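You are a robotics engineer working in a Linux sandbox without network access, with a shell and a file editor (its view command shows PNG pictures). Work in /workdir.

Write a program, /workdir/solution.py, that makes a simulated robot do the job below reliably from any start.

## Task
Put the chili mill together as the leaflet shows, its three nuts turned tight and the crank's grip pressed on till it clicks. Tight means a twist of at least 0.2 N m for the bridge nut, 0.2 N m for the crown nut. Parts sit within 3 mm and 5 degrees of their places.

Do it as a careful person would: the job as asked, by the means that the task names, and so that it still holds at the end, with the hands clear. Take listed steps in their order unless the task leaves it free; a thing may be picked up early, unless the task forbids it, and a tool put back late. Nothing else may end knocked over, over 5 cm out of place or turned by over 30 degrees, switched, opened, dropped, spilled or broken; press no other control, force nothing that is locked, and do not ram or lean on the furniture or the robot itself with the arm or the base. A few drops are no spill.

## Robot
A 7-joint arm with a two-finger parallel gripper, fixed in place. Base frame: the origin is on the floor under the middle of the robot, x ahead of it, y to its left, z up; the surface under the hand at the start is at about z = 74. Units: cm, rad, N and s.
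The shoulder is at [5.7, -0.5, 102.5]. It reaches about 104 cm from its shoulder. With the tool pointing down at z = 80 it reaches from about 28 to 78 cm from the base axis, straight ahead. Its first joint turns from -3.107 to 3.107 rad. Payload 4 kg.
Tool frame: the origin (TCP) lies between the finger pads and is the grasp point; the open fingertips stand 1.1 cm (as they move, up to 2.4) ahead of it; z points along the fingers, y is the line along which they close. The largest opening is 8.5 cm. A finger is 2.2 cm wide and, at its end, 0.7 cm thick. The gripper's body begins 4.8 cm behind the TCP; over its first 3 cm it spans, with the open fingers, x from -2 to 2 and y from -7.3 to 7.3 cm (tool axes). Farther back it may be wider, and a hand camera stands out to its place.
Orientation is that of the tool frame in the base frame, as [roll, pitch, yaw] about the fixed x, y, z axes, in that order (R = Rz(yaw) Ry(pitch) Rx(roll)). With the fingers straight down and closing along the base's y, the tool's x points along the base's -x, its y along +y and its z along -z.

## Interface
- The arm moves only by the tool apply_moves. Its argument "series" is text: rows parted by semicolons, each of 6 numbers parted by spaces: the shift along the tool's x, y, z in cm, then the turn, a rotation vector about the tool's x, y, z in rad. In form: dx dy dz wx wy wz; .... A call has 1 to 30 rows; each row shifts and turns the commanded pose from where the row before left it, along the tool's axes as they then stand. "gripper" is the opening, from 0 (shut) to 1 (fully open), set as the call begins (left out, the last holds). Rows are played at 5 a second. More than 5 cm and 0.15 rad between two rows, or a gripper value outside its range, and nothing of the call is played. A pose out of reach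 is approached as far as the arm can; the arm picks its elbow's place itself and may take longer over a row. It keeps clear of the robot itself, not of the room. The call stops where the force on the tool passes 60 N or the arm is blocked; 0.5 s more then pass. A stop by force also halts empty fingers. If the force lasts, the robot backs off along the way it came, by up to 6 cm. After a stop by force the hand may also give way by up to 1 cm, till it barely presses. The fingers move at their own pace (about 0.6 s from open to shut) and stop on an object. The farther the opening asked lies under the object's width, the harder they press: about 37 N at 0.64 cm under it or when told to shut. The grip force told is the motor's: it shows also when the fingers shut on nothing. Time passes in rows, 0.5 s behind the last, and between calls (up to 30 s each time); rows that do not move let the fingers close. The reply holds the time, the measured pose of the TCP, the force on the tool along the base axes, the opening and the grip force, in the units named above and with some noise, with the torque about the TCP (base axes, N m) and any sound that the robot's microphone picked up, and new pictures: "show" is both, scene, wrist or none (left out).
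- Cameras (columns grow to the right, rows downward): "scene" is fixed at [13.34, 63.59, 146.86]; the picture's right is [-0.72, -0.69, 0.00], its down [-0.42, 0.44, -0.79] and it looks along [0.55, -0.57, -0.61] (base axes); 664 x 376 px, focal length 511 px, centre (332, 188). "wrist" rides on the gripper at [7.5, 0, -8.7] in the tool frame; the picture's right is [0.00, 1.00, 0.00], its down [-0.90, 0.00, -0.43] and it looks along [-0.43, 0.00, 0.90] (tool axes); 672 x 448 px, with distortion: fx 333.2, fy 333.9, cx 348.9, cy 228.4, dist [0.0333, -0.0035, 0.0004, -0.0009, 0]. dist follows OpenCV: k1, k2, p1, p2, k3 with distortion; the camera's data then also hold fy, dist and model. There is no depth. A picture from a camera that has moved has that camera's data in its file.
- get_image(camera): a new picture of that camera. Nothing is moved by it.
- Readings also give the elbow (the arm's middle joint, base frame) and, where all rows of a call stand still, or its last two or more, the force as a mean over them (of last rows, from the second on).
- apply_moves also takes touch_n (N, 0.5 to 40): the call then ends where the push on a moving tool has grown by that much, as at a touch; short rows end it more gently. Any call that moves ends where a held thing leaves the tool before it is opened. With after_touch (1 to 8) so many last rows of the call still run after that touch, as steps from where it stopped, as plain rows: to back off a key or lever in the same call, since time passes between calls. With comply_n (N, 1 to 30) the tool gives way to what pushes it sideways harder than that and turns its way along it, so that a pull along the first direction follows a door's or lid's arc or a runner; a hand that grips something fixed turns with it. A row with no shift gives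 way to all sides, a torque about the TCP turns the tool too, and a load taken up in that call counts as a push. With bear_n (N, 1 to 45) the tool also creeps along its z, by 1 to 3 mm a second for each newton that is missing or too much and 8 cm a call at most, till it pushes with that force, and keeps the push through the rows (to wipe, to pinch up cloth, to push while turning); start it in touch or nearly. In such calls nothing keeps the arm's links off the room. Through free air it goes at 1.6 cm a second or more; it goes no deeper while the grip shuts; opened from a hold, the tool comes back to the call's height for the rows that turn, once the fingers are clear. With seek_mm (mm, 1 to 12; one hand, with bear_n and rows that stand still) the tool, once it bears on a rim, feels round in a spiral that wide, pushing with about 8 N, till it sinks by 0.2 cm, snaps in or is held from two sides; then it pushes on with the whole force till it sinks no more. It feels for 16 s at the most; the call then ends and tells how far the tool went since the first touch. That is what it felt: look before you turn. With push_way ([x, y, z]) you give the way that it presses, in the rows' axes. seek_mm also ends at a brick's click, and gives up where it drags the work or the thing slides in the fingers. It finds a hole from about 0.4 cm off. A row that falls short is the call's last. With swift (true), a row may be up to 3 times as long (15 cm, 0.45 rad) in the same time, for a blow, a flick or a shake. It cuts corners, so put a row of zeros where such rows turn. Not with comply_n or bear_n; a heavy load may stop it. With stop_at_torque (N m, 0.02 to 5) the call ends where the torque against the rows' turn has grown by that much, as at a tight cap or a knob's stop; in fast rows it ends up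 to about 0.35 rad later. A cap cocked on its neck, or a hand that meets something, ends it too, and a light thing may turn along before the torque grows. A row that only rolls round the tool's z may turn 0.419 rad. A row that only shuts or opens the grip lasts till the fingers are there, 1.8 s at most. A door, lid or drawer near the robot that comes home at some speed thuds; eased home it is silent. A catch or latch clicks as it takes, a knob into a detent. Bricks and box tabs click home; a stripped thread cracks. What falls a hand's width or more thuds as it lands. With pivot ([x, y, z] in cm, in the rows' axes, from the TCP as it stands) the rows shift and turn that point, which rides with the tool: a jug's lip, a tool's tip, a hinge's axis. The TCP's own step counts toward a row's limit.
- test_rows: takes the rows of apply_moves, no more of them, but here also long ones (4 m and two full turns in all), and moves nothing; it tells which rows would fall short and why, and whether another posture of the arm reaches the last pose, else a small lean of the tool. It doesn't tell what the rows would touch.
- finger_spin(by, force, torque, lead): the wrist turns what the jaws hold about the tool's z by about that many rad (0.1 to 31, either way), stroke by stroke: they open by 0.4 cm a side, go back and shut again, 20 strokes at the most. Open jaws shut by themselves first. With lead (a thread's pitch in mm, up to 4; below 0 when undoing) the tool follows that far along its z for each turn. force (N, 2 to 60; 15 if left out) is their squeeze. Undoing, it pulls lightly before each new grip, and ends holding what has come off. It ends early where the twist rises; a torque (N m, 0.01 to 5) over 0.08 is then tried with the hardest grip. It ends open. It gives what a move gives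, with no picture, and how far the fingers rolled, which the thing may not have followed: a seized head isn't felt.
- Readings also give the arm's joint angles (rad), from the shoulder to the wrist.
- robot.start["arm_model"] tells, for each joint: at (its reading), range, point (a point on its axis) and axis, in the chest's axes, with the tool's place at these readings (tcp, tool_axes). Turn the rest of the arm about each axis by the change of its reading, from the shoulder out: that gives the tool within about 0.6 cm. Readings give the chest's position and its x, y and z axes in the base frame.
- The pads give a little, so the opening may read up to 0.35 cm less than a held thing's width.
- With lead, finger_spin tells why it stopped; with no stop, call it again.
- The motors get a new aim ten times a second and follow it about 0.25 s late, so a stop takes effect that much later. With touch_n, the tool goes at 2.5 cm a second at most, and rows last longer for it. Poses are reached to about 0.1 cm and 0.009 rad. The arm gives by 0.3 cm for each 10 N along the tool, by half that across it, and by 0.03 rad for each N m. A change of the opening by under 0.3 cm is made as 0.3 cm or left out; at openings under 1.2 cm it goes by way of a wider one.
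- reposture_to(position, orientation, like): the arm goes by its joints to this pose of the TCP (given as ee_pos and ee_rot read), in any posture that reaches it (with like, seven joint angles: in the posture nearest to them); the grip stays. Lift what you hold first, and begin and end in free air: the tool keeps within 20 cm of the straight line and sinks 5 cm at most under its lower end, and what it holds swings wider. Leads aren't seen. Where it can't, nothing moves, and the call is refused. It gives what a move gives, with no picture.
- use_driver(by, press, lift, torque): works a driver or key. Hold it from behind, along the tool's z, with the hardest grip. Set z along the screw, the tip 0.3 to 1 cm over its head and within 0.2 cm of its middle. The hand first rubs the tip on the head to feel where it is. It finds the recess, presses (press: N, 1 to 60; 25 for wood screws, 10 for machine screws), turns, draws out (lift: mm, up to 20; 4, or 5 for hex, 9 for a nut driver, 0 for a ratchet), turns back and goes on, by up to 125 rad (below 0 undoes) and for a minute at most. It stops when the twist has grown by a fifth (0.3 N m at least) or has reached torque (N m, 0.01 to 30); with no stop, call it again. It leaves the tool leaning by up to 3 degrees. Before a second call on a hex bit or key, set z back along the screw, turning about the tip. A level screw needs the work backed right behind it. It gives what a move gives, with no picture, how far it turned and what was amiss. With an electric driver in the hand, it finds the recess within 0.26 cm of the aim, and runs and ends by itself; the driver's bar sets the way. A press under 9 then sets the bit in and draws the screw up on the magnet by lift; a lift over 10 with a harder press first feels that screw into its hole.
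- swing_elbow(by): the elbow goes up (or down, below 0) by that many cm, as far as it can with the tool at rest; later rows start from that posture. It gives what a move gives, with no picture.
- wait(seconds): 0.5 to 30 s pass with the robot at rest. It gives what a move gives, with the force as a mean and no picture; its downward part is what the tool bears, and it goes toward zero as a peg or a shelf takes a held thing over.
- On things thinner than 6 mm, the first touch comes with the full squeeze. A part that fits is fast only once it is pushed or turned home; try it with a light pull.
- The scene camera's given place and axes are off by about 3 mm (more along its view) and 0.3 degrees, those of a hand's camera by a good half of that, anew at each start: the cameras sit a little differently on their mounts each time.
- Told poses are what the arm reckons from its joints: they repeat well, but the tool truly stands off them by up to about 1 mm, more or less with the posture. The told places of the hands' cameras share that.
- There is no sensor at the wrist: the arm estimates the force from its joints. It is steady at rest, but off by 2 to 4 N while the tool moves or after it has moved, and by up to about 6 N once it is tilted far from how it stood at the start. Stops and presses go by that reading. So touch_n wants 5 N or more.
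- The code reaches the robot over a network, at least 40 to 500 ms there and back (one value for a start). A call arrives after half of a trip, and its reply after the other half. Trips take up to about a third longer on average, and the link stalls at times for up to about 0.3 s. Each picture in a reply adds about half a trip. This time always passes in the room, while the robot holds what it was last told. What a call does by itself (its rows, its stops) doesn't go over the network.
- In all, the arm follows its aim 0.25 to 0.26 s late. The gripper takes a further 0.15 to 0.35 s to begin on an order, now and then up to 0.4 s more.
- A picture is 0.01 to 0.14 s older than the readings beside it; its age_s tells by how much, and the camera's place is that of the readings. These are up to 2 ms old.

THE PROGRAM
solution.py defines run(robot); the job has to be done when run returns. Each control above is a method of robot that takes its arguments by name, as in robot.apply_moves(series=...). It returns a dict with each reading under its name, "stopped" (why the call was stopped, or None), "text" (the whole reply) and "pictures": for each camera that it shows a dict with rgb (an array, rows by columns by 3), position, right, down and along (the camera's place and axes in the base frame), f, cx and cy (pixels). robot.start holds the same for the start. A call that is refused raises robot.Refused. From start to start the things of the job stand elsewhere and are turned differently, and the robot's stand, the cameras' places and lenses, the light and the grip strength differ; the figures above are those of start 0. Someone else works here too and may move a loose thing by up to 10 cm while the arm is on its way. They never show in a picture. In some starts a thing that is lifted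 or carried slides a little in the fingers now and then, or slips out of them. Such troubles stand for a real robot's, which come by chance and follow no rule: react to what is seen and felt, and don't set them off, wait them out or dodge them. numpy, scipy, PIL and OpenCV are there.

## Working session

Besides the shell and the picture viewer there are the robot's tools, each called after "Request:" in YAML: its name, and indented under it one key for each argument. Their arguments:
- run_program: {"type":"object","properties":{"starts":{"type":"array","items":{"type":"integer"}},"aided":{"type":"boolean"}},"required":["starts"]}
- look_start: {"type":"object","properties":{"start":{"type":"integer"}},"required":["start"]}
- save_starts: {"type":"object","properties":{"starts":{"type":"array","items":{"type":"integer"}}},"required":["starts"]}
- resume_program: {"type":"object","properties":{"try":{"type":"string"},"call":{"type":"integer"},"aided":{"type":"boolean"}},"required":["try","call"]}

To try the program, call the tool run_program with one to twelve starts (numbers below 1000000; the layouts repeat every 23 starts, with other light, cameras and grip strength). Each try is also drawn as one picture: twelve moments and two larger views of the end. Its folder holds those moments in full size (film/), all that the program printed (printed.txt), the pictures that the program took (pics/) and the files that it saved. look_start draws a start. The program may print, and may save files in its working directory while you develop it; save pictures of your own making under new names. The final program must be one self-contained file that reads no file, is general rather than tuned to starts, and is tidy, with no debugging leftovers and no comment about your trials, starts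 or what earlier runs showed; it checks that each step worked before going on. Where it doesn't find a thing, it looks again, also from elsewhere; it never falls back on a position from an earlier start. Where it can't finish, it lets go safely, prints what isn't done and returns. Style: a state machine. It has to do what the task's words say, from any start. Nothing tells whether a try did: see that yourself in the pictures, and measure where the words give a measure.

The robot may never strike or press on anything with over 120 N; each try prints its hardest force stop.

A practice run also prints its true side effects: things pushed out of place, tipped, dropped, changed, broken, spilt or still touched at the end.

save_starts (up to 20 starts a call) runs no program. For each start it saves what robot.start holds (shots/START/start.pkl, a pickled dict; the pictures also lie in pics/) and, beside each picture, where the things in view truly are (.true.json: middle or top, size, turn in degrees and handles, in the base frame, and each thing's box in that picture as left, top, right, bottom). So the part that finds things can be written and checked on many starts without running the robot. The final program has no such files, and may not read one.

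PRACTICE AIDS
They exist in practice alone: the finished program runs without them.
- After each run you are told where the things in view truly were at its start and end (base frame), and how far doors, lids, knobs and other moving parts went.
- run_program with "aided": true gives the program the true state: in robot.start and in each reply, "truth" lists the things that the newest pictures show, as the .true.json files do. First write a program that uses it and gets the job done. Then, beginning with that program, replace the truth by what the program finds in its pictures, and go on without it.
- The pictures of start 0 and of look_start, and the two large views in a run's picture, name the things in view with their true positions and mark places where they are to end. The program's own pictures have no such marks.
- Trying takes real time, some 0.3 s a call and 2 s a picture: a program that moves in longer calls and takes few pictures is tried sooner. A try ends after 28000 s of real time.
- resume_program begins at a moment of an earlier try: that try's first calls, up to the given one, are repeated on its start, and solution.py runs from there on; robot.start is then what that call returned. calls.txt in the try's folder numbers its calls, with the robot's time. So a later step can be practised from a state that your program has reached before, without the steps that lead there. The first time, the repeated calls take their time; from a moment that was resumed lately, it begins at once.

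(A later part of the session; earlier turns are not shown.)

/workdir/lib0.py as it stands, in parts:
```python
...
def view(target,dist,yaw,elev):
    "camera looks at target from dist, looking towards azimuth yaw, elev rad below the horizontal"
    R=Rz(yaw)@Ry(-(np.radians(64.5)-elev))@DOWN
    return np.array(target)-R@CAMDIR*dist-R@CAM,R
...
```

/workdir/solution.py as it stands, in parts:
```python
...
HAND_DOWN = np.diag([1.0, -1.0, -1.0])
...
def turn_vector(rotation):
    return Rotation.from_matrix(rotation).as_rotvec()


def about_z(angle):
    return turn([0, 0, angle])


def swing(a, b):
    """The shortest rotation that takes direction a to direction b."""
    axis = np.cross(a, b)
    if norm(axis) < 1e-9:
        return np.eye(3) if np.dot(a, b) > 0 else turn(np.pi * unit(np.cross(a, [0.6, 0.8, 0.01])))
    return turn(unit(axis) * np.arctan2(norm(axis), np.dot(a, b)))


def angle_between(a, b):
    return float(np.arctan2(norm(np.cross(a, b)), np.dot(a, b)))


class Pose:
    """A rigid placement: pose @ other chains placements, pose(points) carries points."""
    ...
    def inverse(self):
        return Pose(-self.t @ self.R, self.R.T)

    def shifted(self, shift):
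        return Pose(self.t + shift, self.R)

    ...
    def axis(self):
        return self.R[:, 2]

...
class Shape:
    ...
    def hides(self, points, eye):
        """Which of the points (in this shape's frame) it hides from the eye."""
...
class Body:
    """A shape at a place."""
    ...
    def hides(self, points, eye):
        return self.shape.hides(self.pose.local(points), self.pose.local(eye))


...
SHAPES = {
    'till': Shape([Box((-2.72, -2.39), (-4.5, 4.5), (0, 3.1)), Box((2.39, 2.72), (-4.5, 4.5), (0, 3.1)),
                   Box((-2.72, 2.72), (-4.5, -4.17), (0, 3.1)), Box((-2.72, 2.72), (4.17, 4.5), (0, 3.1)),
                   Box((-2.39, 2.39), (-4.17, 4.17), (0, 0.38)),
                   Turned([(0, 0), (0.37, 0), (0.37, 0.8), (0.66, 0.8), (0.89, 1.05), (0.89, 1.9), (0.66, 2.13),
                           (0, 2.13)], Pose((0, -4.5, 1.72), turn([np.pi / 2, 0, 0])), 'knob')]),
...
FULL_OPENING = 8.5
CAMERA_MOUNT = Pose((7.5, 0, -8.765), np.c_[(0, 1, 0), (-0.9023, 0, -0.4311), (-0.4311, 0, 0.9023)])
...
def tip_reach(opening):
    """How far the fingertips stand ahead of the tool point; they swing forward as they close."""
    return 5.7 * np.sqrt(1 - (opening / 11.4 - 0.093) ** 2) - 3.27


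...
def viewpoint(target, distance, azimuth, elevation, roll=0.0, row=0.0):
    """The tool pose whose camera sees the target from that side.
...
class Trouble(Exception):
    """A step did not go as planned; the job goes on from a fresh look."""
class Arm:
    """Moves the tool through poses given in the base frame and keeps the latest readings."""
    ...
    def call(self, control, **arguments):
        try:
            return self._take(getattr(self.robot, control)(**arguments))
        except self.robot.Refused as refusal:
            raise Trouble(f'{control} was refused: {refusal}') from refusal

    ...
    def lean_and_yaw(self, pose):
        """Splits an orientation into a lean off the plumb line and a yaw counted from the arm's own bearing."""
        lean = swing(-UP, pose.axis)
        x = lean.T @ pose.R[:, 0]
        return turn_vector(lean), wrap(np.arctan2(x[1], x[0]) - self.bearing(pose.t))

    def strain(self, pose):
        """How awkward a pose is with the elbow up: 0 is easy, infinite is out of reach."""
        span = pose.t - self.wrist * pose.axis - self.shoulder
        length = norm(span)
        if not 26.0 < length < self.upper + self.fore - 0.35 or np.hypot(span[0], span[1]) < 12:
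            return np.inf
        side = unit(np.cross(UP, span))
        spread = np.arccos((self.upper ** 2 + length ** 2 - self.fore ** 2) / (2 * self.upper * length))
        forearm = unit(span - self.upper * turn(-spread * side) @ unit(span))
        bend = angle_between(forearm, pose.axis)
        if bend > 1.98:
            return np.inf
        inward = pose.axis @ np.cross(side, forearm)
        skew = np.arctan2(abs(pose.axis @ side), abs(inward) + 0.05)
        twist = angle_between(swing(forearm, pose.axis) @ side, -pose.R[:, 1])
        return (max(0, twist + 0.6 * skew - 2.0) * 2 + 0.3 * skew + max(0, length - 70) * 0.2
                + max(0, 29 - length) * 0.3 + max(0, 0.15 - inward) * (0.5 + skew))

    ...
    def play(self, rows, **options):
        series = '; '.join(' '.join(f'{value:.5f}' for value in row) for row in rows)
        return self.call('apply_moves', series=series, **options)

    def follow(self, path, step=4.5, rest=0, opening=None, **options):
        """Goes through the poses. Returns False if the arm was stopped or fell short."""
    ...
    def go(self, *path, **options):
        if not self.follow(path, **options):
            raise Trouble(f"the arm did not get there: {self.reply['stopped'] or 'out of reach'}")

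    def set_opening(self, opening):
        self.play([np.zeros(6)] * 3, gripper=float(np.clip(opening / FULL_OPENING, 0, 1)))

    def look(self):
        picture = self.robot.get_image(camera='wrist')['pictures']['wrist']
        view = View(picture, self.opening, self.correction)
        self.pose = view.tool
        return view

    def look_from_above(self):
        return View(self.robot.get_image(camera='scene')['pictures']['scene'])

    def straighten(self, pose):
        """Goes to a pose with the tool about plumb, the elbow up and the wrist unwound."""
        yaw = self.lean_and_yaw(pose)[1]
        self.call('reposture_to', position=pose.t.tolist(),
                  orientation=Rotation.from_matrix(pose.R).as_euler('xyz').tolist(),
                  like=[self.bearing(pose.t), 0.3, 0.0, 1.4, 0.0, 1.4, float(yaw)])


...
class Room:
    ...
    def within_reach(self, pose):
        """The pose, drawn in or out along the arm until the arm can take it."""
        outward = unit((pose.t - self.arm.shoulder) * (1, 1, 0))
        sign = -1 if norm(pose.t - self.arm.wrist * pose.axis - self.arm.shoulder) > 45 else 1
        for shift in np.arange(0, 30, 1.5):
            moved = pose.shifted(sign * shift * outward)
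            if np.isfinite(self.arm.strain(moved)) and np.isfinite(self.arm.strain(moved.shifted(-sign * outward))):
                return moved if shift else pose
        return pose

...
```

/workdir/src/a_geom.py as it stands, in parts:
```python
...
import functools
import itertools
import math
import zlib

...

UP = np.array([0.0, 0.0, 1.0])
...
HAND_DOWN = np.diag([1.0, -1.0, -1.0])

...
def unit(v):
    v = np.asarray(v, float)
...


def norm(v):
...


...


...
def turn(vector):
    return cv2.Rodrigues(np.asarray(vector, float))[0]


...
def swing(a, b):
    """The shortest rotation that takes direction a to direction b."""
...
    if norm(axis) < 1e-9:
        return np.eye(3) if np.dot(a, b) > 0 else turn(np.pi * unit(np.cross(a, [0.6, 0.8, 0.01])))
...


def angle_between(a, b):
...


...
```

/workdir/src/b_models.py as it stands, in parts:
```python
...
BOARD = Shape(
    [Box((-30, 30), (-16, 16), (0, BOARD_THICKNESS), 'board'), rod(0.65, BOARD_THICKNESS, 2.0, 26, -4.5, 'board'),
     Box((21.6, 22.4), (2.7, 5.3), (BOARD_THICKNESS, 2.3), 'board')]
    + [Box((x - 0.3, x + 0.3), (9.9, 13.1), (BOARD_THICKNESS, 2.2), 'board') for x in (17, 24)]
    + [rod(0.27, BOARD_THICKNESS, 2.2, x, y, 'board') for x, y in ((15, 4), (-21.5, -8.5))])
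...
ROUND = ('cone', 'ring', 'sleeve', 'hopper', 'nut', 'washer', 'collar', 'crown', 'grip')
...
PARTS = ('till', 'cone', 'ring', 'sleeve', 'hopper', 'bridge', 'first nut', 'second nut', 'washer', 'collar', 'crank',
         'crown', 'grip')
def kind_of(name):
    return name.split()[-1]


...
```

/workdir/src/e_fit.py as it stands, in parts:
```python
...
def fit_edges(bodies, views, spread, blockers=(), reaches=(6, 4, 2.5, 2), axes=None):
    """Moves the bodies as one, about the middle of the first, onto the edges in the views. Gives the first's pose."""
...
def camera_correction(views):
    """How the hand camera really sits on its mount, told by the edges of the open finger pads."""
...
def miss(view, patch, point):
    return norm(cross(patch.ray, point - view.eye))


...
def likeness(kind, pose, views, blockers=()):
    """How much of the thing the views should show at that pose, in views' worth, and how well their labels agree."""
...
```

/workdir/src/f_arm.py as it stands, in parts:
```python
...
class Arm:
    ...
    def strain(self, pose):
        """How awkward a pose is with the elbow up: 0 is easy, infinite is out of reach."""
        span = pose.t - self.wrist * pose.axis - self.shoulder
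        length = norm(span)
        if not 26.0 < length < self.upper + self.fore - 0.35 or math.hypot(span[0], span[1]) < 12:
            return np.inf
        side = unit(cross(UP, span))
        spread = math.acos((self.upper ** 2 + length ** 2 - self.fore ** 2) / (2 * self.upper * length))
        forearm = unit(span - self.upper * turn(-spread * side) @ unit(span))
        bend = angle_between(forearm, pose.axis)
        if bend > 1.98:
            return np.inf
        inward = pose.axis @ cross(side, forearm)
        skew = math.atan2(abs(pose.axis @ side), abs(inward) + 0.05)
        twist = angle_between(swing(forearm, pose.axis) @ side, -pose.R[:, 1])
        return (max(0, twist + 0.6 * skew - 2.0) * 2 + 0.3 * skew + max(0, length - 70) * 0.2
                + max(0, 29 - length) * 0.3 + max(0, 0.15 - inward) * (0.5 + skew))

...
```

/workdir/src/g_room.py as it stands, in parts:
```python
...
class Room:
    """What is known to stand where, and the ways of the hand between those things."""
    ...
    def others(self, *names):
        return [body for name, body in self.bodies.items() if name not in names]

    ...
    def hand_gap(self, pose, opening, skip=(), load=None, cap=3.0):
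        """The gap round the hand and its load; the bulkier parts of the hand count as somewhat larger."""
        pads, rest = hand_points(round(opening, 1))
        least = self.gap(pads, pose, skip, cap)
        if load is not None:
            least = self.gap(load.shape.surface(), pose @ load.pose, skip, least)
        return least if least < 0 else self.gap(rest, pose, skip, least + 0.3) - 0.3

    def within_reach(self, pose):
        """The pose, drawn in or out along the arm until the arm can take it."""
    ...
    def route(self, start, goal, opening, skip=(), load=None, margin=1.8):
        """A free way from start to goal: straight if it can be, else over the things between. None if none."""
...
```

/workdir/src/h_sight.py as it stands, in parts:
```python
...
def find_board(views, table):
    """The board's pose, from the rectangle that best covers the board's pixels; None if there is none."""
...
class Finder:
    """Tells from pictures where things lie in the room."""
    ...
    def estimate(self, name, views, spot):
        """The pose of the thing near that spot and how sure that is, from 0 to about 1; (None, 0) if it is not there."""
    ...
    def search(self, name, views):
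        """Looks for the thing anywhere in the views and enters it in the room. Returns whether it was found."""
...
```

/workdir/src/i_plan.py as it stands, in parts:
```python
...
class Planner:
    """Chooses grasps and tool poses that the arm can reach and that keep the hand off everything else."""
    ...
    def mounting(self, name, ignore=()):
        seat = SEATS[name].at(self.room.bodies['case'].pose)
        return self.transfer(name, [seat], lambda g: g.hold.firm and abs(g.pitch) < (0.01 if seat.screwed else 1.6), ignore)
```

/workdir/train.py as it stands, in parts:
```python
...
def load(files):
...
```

View /workdir/v/a.png

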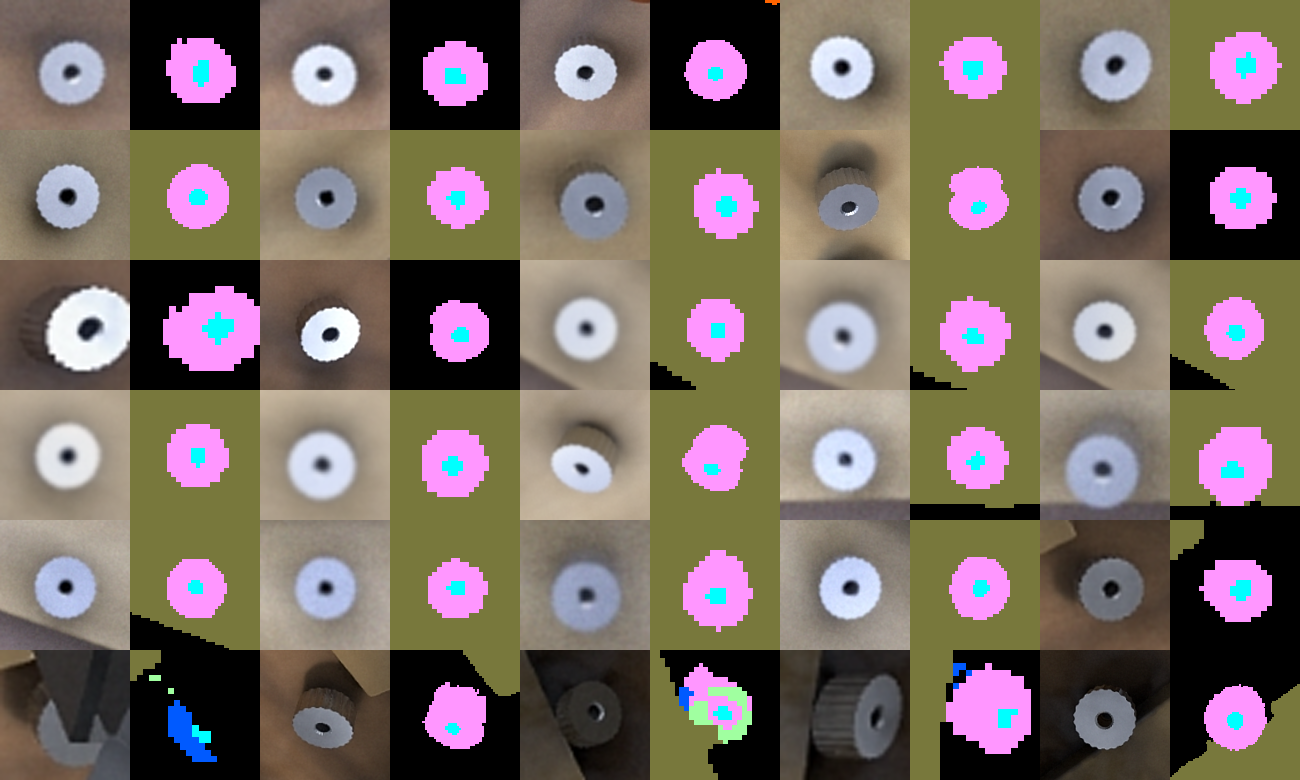

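```bash
cd /workdir; export OPENBLAS_NUM_THREADS=1; python - <<'E'
import re
p='src/a_geom.py'; s=open(p).read()
s=s.replace("import itertools\nimport zlib","import itertools\nimport math\nimport zlib")
s=s.replace('''    v = np.asarray(v, float)
    return v / (np.linalg.norm(v, axis=-1, keepdims=True) + 1e-12)


def norm(v):
    return float(np.linalg.norm(v))
''','''    v = np.asarray(v, float)
    return v / ((norm(v) if v.ndim == 1 else np.linalg.norm(v, axis=-1, keepdims=True)) + 1e-12)


def norm(v):
    return math.sqrt(np.dot(v, v))


def cross(a, b):
    (ax, ay, az), (bx, by, bz) = a.tolist(), b.tolist()
    return np.array([ay * bz - az * by, az * bx - ax * bz, ax * by - ay * bx])
''')
s=s.replace('''    axis = np.cross(a, b)
    if norm(axis) < 1e-9:''','''    axis = cross(a, b)
    if norm(axis) < 1e-9:''')
s=s.replace("return turn(unit(axis) * np.arctan2(norm(axis), np.dot(a, b)))","return turn(axis * (math.atan2(norm(axis), np.dot(a, b)) / norm(axis)))")
s=s.replace("return float(np.arctan2(norm(np.cross(a, b)), np.dot(a, b)))","return math.atan2(norm(cross(a, b)), np.dot(a, b))")
s=s.replace("UP = np.array([0.0, 0.0, 1.0])\n","UP = np.array([0.0, 0.0, 1.0])\nLEVEL = np.array([1.0, 1.0, 0.0])\n")
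open(p,'w').write(s)
p='src/f_arm.py'; s=open(p).read()
s=s.replace("unit(np.cross(UP, span))","unit(cross(UP, span))").replace("np.cross(side, forearm)","cross(side, forearm)").replace("spread = np.arccos(","spread = math.acos(").replace("skew = np.arctan2(","skew = math.atan2(").replace("np.hypot(span[0], span[1])","math.hypot(span[0], span[1])")
open(p,'w').write(s)
for p in ('src/g_room.py','src/h_sight.py'):
    s=open(p).read().replace("* (1, 1, 0)","* LEVEL"); open(p,'w').write(s)
p='src/i_plan.py'; s=open(p).read()
s=s.replace("np.cross(","cross("); open(p,'w').write(s)
p='src/e_fit.py'; s=open(p).read()
s=s.replace("norm(np.cross(patch.ray, point - view.eye))","norm(cross(patch.ray, point - view.eye))"); open(p,'w').write(s)
E
(python tplan.py "range(0,12)" > tp_a.log 2>&1 &); python tplan.py "range(12,23)" > tp_b.log 2>&1; sleep 20; cat tp_a.log tp_b.log; python tplan.py "[0]" v
```

```text
0 15s grip p40 c0.6+2.8+0.4 e0.0
1 11s 
2 15s till p16 c0.4+2.0+0.4 e5.4; grip p90 c1.4+0.0+2.1 e0.0
3 15s **crank NONE; grip p56 c1.1+0.8+0.8 e0.0
4 14s grip p-56 c0.9+0.6+1.9 e0.0
5 8s **till NONE; **first nut NONE; **crown NONE
6 15s till p16 c0.4+1.9+0.4 e5.4; grip p-56 c0.9+1.0+2.3 e0.0
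7 15s grip p70 c1.2+0.6+1.2 e0.0
8 13s bridge p32 c0.6+1.7+0.4 e0.0; **second nut NONE; **crown NONE
9 14s 
10 10s sleeve p56 c1.4+0.4+1.1 e0.0
11 13s grip p70 c1.1+1.3+1.2 e0.0
12 19s till p0 c0.0+0.9+1.9 e4.8; **crown NONE
13 15s grip p70 c1.2+2.5+1.2 e0.0
14 12s grip p90 c1.5+0.0+1.9 e0.0
15 11s sleeve p-70 c1.2+0.7+3.5 e0.0; grip p70 c1.2+0.8+1.2 e0.0
16 12s 
17 17s crank p8 c0.3+4.3+0.0 e0.0; grip p70 c1.5+1.4+1.2 e0.0
18 14s grip p-48 c0.8+1.1+1.8 e0.0
19 14s grip p70 c1.1+0.5+1.2 e0.0
20 12s bridge p32 c0.6+1.7+0.4 e0.0; grip p70 c1.1+1.8+1.3 e0.0
21 14s till p16 c0.4+2.0+0.4 e5.4; crank p0 c0.5+1.8+1.1 e0.0
22 12s grip p90 c1.4+1.9+1.9 e0.0
0 14s till p16 c0.4+0.2+0.4 e5.4; cone p24 c0.4+0.1+0.3 e0.0; ring p24 c0.4+0.1+1.5 e1.2 t3; sleeve p0 c0.0+0.0+0.4 e0.0; hopper p16 c1.0+0.1+1.0 e0.4; bridge p16 c0.3+0.6+0.1 e0.0; first nut p0 c0.0+0.0+0.0 e0.0; second nut p0 c0.0+0.0+0.0 e0.0; washer p0 c0.9+0.0+0.2 e0.3; collar p0 c0.5+0.0+0.0 e0.0; crank p0 c0.0+0.0+0.2 e0.0; crown p0 c0.0+0.0+0.0 e0.0; grip p40 c0.6+2.8+0.4 e0.0
```

```bash
cd /workdir; cat >> src/g_room.py <<'E'

    def travel(self, goal, opening, skip=(), load=None):
        """Moves the hand to the goal by a free way. An empty hand takes the opening on its way."""
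        widest = max(opening, self.arm.opening)
        for margin in (1.8, 0.9):
            path = self.route(self.arm.pose, goal, widest, skip, load, margin)
            if path:
                return self.arm.go(*path, rest=1, opening=None if load else opening)
        raise Trouble('there is no free way for the hand')
E
cat > src/j_eyes.py <<'E'


# ---------------------------------------------------------------- looking

class Eyes:
    """Takes the hand camera to where it sees what is asked, and keeps the room up to date."""

    def __init__(self, room):
        self.room, self.arm, self.finder = room, room.arm, Finder(room)
        self.calibrated = False

    def perch(self, bearing):
        return Pose(self.arm.shoulder * LEVEL + about_z(bearing)[:, 0] * 42 + UP * (self.room.table + 36),
                    about_z(bearing) @ HAND_DOWN)

    def seek_board(self):
        """Finds the board roughly, turning the arm from side to side if it is not in view."""
        views = [self.arm.look_from_above(), self.arm.look()]
        for bearing in (0.0, -0.9, 0.9, None):
            board = find_board(views, self.room.table)
            if board is not None:
                self.room.bodies['board'] = Body(BOARD, board)
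                return
            if bearing is not None:
                self.arm.straighten(self.perch(bearing))
                views.append(self.arm.look())
        raise Trouble('the board is not in sight')

    def overlook(self, spots):
        """Pictures from high above some spots, given along the board's axes."""
        views = []
        for x, y in spots:
            target = self.room.bodies['board'].pose((x, y, 0))
            pose = viewpoint(target, 38, self.arm.bearing(target), np.radians(88 if y > 0 else 80))
            try:
                self.room.travel(self.room.within_reach(pose), FULL_OPENING)
            except Trouble:
                continue
            views.append(self.arm.look())
        if not views:
            raise Trouble('the arm cannot get over the board')
        return views

    def calibrate(self, views):
        self.arm.correction = camera_correction(views)
        for view in views:
            view.camera = view.told @ self.arm.correction
        board = Body(BOARD, find_board(views, self.room.table) or self.room.bodies['board'].pose)
        pose = fit_edges([board], views, [1, 1, 0.02, 0, 0, 0.05], reaches=(12, 8, 4, 2))[0]
        self.room.bodies['board'] = Body(BOARD, pose)
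        self.calibrated = True

    def survey(self, names):
        """Looks over the whole work place for the named things."""
        if not self.calibrated:
            self.seek_board()
            self.arm.straighten(self.perch(self.arm.bearing(self.room.bodies['board'].middle)))
        views = self.overlook([(-22, -14), (0, -14), (22, -14), (22, 6), (0, 6), (-22, 6)])
        if not self.calibrated:
            self.calibrate(views)
        views.append(self.arm.look_from_above())
        for name in names:
            self.room.bodies.pop(name, None)
        missing = [name for name in names if not self.finder.search(name, views)]
        if set(missing) - {'leaflet'}:
            views += self.overlook([(-36, 12), (-38, -10), (-12, -27), (12, -27), (38, -10), (36, 12), (10, 14), (-10, 14)])
            for name in missing:
                self.finder.search(name, views)

    def vantage(self, name, body, distance, taken, wish=None):
        """Moves to where the camera sees the body well, from another side than in the views taken."""
        corners = body.pose(body.shape.corners[::len(body.shape.corners) // 12 + 1] * 0.8 + 0.2 * body.shape.middle)
        blockers = [b for b in self.room.others(name, 'board') if norm(b.middle - body.middle) < b.shape.reach + distance]
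        options = []
        for azimuth, elevation, further in itertools.product(np.radians(np.arange(0, 360, 20)), (0.8, 1.0, 1.2), (0, 6)):
            pose = viewpoint(body.middle, distance + further, azimuth, elevation, row=0.08)
            eye = pose(CAMERA_MOUNT.t)
            sight = unit(eye - body.middle)
            cost = (self.arm.strain(pose) + 0.15 * further + 0.5 * angle_between(pose.axis, -UP) + 0.4 * elevation
                    + 0.3 * abs(self.arm.lean_and_yaw(pose)[1] - self.arm.lean_and_yaw(self.arm.pose)[1])
                    + sum(4 * max(0, 0.9 - angle_between(sight, view.eye - body.middle)) for view in taken)
                    + (wish(sight) if wish else 0))
            if np.isfinite(cost):
                hidden = np.any([b.hides(corners, eye) for b in blockers] + [np.zeros(len(corners))], axis=0)
                options.append((cost + 5 * hidden.mean(), pose))
        for _, pose in sorted(options, key=lambda option: option[0])[:40]:
            if self.room.hand_gap(pose, FULL_OPENING) > 1.8:
                path = self.room.route(self.arm.pose, pose, FULL_OPENING)
                if path:
                    self.arm.go(*path, rest=1, opening=FULL_OPENING)
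                    return self.arm.look()
        raise Trouble(f'there is no place to see the {name} from')

    def inspect(self, name):
        """Measures a loose thing from close by. Returns the pictures."""
        views = []
        for _ in range(4):
            body = self.room.bodies[name]
            lying = kind_of(name) in ROUND and abs(body.pose.axis[2]) < 0.7 and not views
            views.append(self.vantage(name, body, 14.5 + 0.9 * body.shape.reach, views,
                                      (lambda sight: 3 - 4 * abs(sight @ body.pose.axis)) if lying else None))
            pose, merit = self.finder.estimate(name, views, body.middle)
            if pose is None:
                views = views[-1:]
                if not self.finder.search(name, views + [self.arm.look_from_above()]):
                    raise Trouble(f'the {name} is not where it was')
                continue
            self.room.bodies[name] = Body(body.shape, pose)
            if len(views) > 1 and merit > 1.25 - 0.2 * (len(views) - 1):
                return views
        raise Trouble(f'the {name} could not be made out')

    def confirm(self, name, views):
        """With a last picture just before the grasp: the part's pose, or None if it is no longer there."""
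        view, body = self.arm.look(), self.room.bodies[name]
        blockers = self.room.others(name, 'leaflet')
        shown, agreed = likeness(kind_of(name), body.pose, [view], blockers)
        if shown < 0.2:
            return body.pose
        if agreed < 0.45:
            return None
        return fit_edges([body], [view], [0.3, 0.3, 0.01, 0, 0, 0.02], blockers)[0]

    def in_hand(self, name, load, view, play):
        """How the part sits in the fingers, as a body in the tool frame; play is how far it may have moved."""
        body = Body(load.shape, view.tool @ load.pose)
        pose, share = fit_edges([body], [view], play, axes=view.tool.R)
        return Body(load.shape, view.tool.inverse() @ pose), share

    def mill_again(self, view, mounted, load=None):
        """Corrects the place of the case, and of the parts on it, by one more picture."""
        names = ['case'] + mounted
        blockers = self.room.others('leaflet', 'board', *names) + ([Body(load.shape, view.tool @ load.pose)] if load else [])
        bodies = [self.room.bodies[name] for name in names]
        pose, share = fit_edges(bodies, [view], [0.1, 0.1, 0.005, 0, 0, 0.004], blockers, (5, 3, 2))
        if share > 0.25:
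            change = pose @ bodies[0].pose.inverse()
            self.room.bodies.update({name: Body(body.shape, change @ body.pose) for name, body in zip(names, bodies)})
        return share
E
cat > src/k_job.py <<'E'


# ---------------------------------------------------------------- the job

SQUEEZE = 0.8
TOUCH = 6.0


class Job:
    """The state machine: each state is a method that does one step and returns the next state."""

    def __init__(self, robot):
        self.arm = Arm(robot)
        self.room = Room(self.arm)
        self.eyes, self.planner = Eyes(self.room), Planner(self.room)
        self.mounted = []
        self.name = self.views = self.pick = self.seat = self.load = self.put = None

    def run(self):
        state = self.survey
        while state:
            state = state()

    def survey(self):
        self.eyes.survey(('leaflet', 'case') + PARTS)
        self.eyes.inspect('case')
        return self.choose

    def choose(self):
        self.name = next((name for name in PARTS if name not in self.mounted), None)
        return self.locate if self.name else self.finish

    def locate(self):
        self.views = self.eyes.inspect(self.name)
        plan = self.planner.mounting(self.name)
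        if plan is None:
            raise Trouble(f'there is no way to mount the {self.name}')
        self.pick, self.seat = plan
        return self.take

    def take(self):
        name, pick = self.name, self.pick
        self.room.travel(pick.tool.shifted(-BACK_OFF * pick.tool.axis), pick.opening)
        body = self.room.bodies[name]
        pose = self.eyes.confirm(name, self.views)
        if pose is None:
            return self.locate
        tool = pose @ body.pose.inverse() @ pick.tool
        self.arm.go(tool.shifted(-2.5 * tool.axis), tool, step=0.5, touch_n=10)
        self.arm.set_opening(pick.grasp.hold.width - SQUEEZE)
        if abs(self.arm.opening - pick.grasp.hold.width) > 0.5:
            raise Trouble(f'the fingers did not close on the {name}')
        del self.room.bodies[name]
        self.load = Body(body.shape, pick.grasp.pose.inverse())
        self.arm.go(tool.shifted(3 * UP), step=1.0, rest=1)
        self.load, share = self.eyes.in_hand(name, self.load, self.arm.look(), [0.2, 0.03, 0.02, 0.01, 0.05, 0.01])
        return self.carry

    def carry(self):
        name, width = self.name, self.pick.grasp.hold.width
        self.put = self.planner.put(name, self.load.pose.inverse(), width, self.seat)
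        if self.put is None:
            raise Trouble(f'the {name} cannot be put in its place as it is held')
        self.room.travel(self.put.pose.shifted(-self.seat.way * self.put.start) @ self.load.pose.inverse(), width, load=self.load)
        return self.align

    def align(self):
        view, case = self.arm.look(), self.room.bodies['case'].pose
        self.load, share = self.eyes.in_hand(self.name, self.load, view, [0.1, 0.03, 0.02, 0.01, 0.05, 0.01])
        self.eyes.mill_again(view, self.mounted, self.load)
        change = self.room.bodies['case'].pose @ case.inverse()
        self.seat, self.put.pose = self.seat.at(change), change @ self.put.pose
        return self.insert

    def tool_before(self, distance):
        return self.put.pose.shifted(-self.seat.way * distance) @ self.load.pose.inverse()

    def left_to_go(self):
        return float((self.put.pose.t - (self.arm.pose @ self.load.pose).t) @ self.seat.way)

    def insert(self):
        seat, end = self.seat, self.put.early or -0.3
        self.arm.go(self.tool_before(seat.entry + 0.6), step=1.0, rest=1)
        through = self.arm.follow([self.tool_before(max(end, seat.entry - 0.8))], step=0.1, touch_n=TOUCH)
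        if not through and not seat.screwed and self.left_to_go() > seat.entry - 0.6:
            self.arm.play([np.zeros(6)] * 10, bear_n=8, seek_mm=4, push_way=(seat.way @ self.arm.pose.R).tolist())
            return self.release
        if through and seat.entry - 0.8 > end + 0.8:
            through = self.arm.follow([self.tool_before(end + 0.8)], step=0.4, touch_n=TOUCH)
        if through:
            self.arm.follow([self.tool_before(end)], step=0.1, touch_n=TOUCH)
        return self.screw if seat.screwed else self.release

    def screw(self):
        for _ in range(3):
            self.arm.call('finger_spin', by=20, force=15, torque=0.3, lead=2.0)
            self.arm.look()
        return self.release

    def release(self):
        name, width = self.name, self.pick.grasp.hold.width
        self.arm.set_opening(width + 0.8)
        self.room.bodies[name] = Body(self.load.shape, self.put.pose.shifted(-self.seat.way * self.put.early * (name == 'till')))
        self.load = None
        self.back_off()
        self.mounted.append(name)
        self.arm.look()
        return {'till': self.push_till, 'grip': self.press_grip}.get(name, self.choose)

    def back_off(self):
        tool = self.arm.pose
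        ways = [-tool.axis, UP, unit(UP - tool.axis)]
        way = max(ways, key=lambda w: min(self.room.hand_gap(tool.shifted(w * d), self.arm.opening) for d in (1, 2, 3, 4)))
        self.arm.go(tool.shifted(4 * way), step=1.0, rest=1)

    def push_till(self):
        case = self.room.bodies['case'].pose
        inward, home = case.R[:, 1], case @ SEATS['till'].pose
        knob = (0, -6.63 - 1.1, 1.0 + tip_reach(0))
        tools = [Pose(home(knob), case.R @ about_z(-np.pi / 2) @ HAND_DOWN)]
        tool = tools[0]
        start = tool.shifted(-inward * (self.put.early + 0.8))
        self.room.travel(start.shifted(5 * UP), 0.0)
        self.arm.go(start, step=1.0, touch_n=10)
        self.arm.follow([tool.shifted(-inward * 0.6)], step=0.4, touch_n=8)
        self.arm.follow([tool.shifted(inward * 0.5)], step=0.1, touch_n=TOUCH)
        self.room.bodies['till'] = Body(SHAPES['till'], home)
        self.arm.go(self.arm.pose.shifted(-inward), self.arm.pose.shifted(-inward + 5 * UP), step=1.0)
        return self.choose

    def press_grip(self):
        top = self.room.bodies['grip'].pose((0, 0, 3.97))
        tool = Pose(top + UP * tip_reach(0), about_z(self.arm.bearing(top)) @ HAND_DOWN)
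        self.room.travel(tool.shifted(4 * UP), 0.0)
        self.arm.follow([tool.shifted(-0.5 * UP)], step=0.2, touch_n=TOUCH)
        for push in (10, 20, 30):
            self.arm.play([np.zeros(6)] * 5, bear_n=push)
        self.arm.go(self.arm.pose.shifted(5 * UP), step=1.0)
        return self.choose

    def finish(self):
        self.arm.look()
        return None


def run(robot):
    Job(robot).run()
E
cat > devwrap.py <<'E'


# ================= DEV ONLY
import pickle as _pk, time as _tm, traceback as _tb
_LOG=open('log.txt','w'); _SHOTS=[]; _J={}
def log(*a):
    print(*a,file=_LOG,flush=True)
np.set_printoptions(precision=2,suppress=True,linewidth=200)
_TN={'till':'spice till','cone':'cone burr','ring':'ring burr','sleeve':'spacer sleeve','hopper':'mill hopper','bridge':'mill bridge','nut':'bridge nut','washer':'thrust washer','collar':'setting collar','crank':'mill crank','crown':'crown nut','grip':'crank grip','case':'mill case'}
def _terr(name,pose):
    tr=_J.get('truth') or []; sh=SHAPES[kind_of(name)]; c=pose(sh.middle)
    ts=[t for t in tr if t['name']==_TN.get(kind_of(name))]
    if not ts: return ''
    t=min(ts,key=lambda t:norm(np.array(t['centre'])-c))
    return f"err {c-np.array(t['centre'])} tilt {np.degrees(angle_between(pose.axis,UP)):.0f}/{t['tilt']}"
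_call=Arm.call
def _call2(self,control,**a):
    if control=='apply_moves': d=f"{a['series'].count(';')+1} rows "+' '.join(f'{k}={np.round(v,2)}' for k,v in a.items() if k!='series')
    else: d=control+' '+' '.join(f'{k}={np.round(v,2)}' for k,v in a.items())
    _J['n']=_J.get('n',0)+1
    try: r=_call(self,control,**a)
    except Trouble as e: log('   REFUSED',d,e); raise
    known=('time_s','ee_pos','ee_rot','ft_force','torque:','width','finger_force','joint angles','elbow','chest')
    extra=' | '.join(l for l in r['text'].splitlines() if not l.startswith(known))
    log(f"   #{_J['n']} t{r['time_s']:.0f} {d} -> {self.pose.t} F{np.array(r['ft_force']).round(1)} T{np.array(r['torque'])} w{self.opening:.2f} {extra}")
    return r
Arm.call=_call2
class _Rob:
    def __init__(s,r): s._r=r
    def __getattr__(s,k): return getattr(s._r,k)
    def get_image(s,**a):
        rep=s._r.get_image(**a); _J['n']=_J.get('n',0)+1; _J['truth']=rep.get('truth'); j=_J['job']; p=dict(rep['pictures'][a['camera']]); p['rgb']=cv2.imencode('.png',p['rgb'])[1]
        pk=lambda q:(q.t,q.R)
        _SHOTS.append(dict(pic=p,tag=_J.get('state'),name=j.name,opening=j.arm.opening if a['camera']=='wrist' else None,truth=rep.get('truth'),q=j.arm.reply['joint angles'],corr=pk(j.arm.correction),
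            bodies={k:pk(b.pose) for k,b in j.room.bodies.items()},load=pk(j.load.pose) if j.load else None,mounted=list(j.mounted),n=_J['n']))
        log(f"   #{_J['n']} picture {len(_SHOTS)-1} {a['camera']}"); return rep
def _trace(cls,name,fmt):
    f=getattr(cls,name,None)
    if f is None: return
    def g(self,*a,**k):
        t=_tm.process_time(); r=f(self,*a,**k); log(f'  {name}:',fmt(self,a,r),f'({_tm.process_time()-t:.1f}s)'); return r
    setattr(cls,name,g)
_trace(Finder,'estimate',lambda s,a,r:f"{a[0]} {len(a[1])} views "+(f"merit {r[1]:.2f} at {r[0](SHAPES[kind_of(a[0])].middle)} axis {r[0].axis} {_terr(a[0],r[0])}" if r[0] else 'none'))
_trace(Eyes,'confirm',lambda s,a,r:f"{r.t-s.room.bodies[a[0]].pose.t} {_terr(a[0],r)}" if r else 'GONE')
_trace(Eyes,'in_hand',lambda s,a,r:f"moved {r[0].middle-a[1].middle} turned {np.degrees(turn_vector(r[0].pose.R@a[1].pose.R.T))} share {r[1]:.2f} {_terr(a[0],a[2].tool@r[0].pose)}" if r and r[0] else 'LOST')
_trace(Eyes,'mill_again',lambda s,a,r:f"share {r} case {s.room.bodies['case'].pose.t} {np.degrees(s.room.bodies['case'].pose.yaw):.2f}")
_trace(Planner,'transfer',lambda s,a,r:f"{a[0]} pitch {np.degrees(r[0].grasp.pitch):.0f} cost {r[0].grasp.cost:.1f}+{r[0].cost:.1f} open {r[0].opening:.1f}" if r else a[0]+' NONE')
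def _state(name):
    f=getattr(Job,name)
    def g(self,*a):
        _J['state']=name; log(f'== {name} {self.name}'+(f' left {self.left_to_go():.2f}' if self.load and self.put else ''))
        try: return f(self,*a)
        except Trouble as e: log('!! TROUBLE',e); raise
    g.__name__=name; setattr(Job,name,g)
for _n in [n for n,f in vars(Job).items() if callable(f) and f.__code__.co_argcount==1 and not n.startswith('_') and n not in('run','left_to_go')]: _state(_n)
def run(robot):
    j=_J['job']=Job(_Rob(robot))
    try: j.run()
    except Exception: log(_tb.format_exc()); print(_tb.format_exc()[-300:])
    finally: _pk.dump(_SHOTS,open('shots.pkl','wb')); log('cpu',_tm.process_time())
E
cat > build.sh <<'E'
#!/bin/sh
cd /workdir
if [ "$1" = final ]; then cat src/*.py > solution.py; else cat src/*.py devwrap.py $1 > solution.py; fi
python -m py_compile solution.py && wc solution.py
E
chmod +x build.sh; ./build.sh
```

```text
  2644  10895 199423 solution.py
```

Request:
run_program:
  starts: [9]
  aided: true

```text
start 9: the program ran to its end; ended at 231 s after 111 calls; force stops 0; side effects: mill hopper is still touched; picture: runs/012_start9/film.png
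truly, at the start (base frame, cm): mill case middle [62.2, -0.8, 84.3], turned -90.0 degrees; spice till middle [51.6, 29.6, 76.7], turned 156.0 degrees; cone burr middle [60.8, 10.9, 76.8], turned -126.0 degrees; ring burr middle [72.7, 12.8, 76.2], turned 8.0 degrees; spacer sleeve middle [43.2, 6.3, 75.7], turned 119.0 degrees; mill hopper middle [66.5, 27.4, 78.1], turned 71.0 degrees; mill bridge middle [71.7, -21.3, 76.6], turned -90.0 degrees; thrust washer middle [55.7, -26.8, 76.2], turned -90.0 degrees; setting collar middle [54.9, -33.3, 74.5], turned -104.0 degrees; mill crank middle [63.1, -24.6, 76.8], turned -159.0 degrees; bridge nut middle [47.2, 12.0, 75.9], turned 108.0 degrees; bridge nut middle [47.8, -5.7, 75.9], turned 71.0 degrees; crown nut middle [41.1, -5.2, 75.1], turned -121.0 degrees; crank grip middle [43.4, -35.0, 75.4], turned 50.0 degrees
truly, at the end (base frame, cm): mill case middle [62.2, -0.8, 84.3], turned -90.0 degrees; spice till middle [63.1, -0.9, 78.2], turned -90.0 degrees; cone burr middle [64.7, -0.7, 83.3], turned -47.0 degrees; ring burr middle [64.8, -0.8, 82.7], turned -4.0 degrees; spacer sleeve middle [64.8, -0.8, 86.6], turned 103.0 degrees; mill hopper middle [66.5, 27.4, 81.2], turned 72.0 degrees; mill bridge middle [71.7, -21.3, 76.6], turned -90.0 degrees; thrust washer middle [55.7, -26.8, 76.2], turned -90.0 degrees; setting collar middle [54.9, -33.3, 74.5], turned -104.0 degrees; mill crank middle [63.1, -24.6, 76.8], turned -159.0 degrees; bridge nut middle [47.2, 12.0, 75.9], turned 108.0 degrees; bridge nut middle [47.8, -5.7, 75.9], turned 70.0 degrees; crown nut middle [41.1, -5.2, 75.1], turned -121.0 degrees; crank grip middle [43.4, -35.0, 75.4], turned 50.0 degrees; leaflet middle [88.6, 29.7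, 87.3], turned -89.0 degrees; mill board middle [60.2, -0.8, 75.2], turned -90.0 degrees
    state = state()
  File "solution.py", line 2636, in g
    try: return f(self,*a)
                ~^^^^^^^^^
  File "solution.py", line 1551, in carry
    raise Trouble(f'the {name} cannot be put in its place as it is held')
<run_path>.Trouble: the hopper cannot be put in its place as it is held
```

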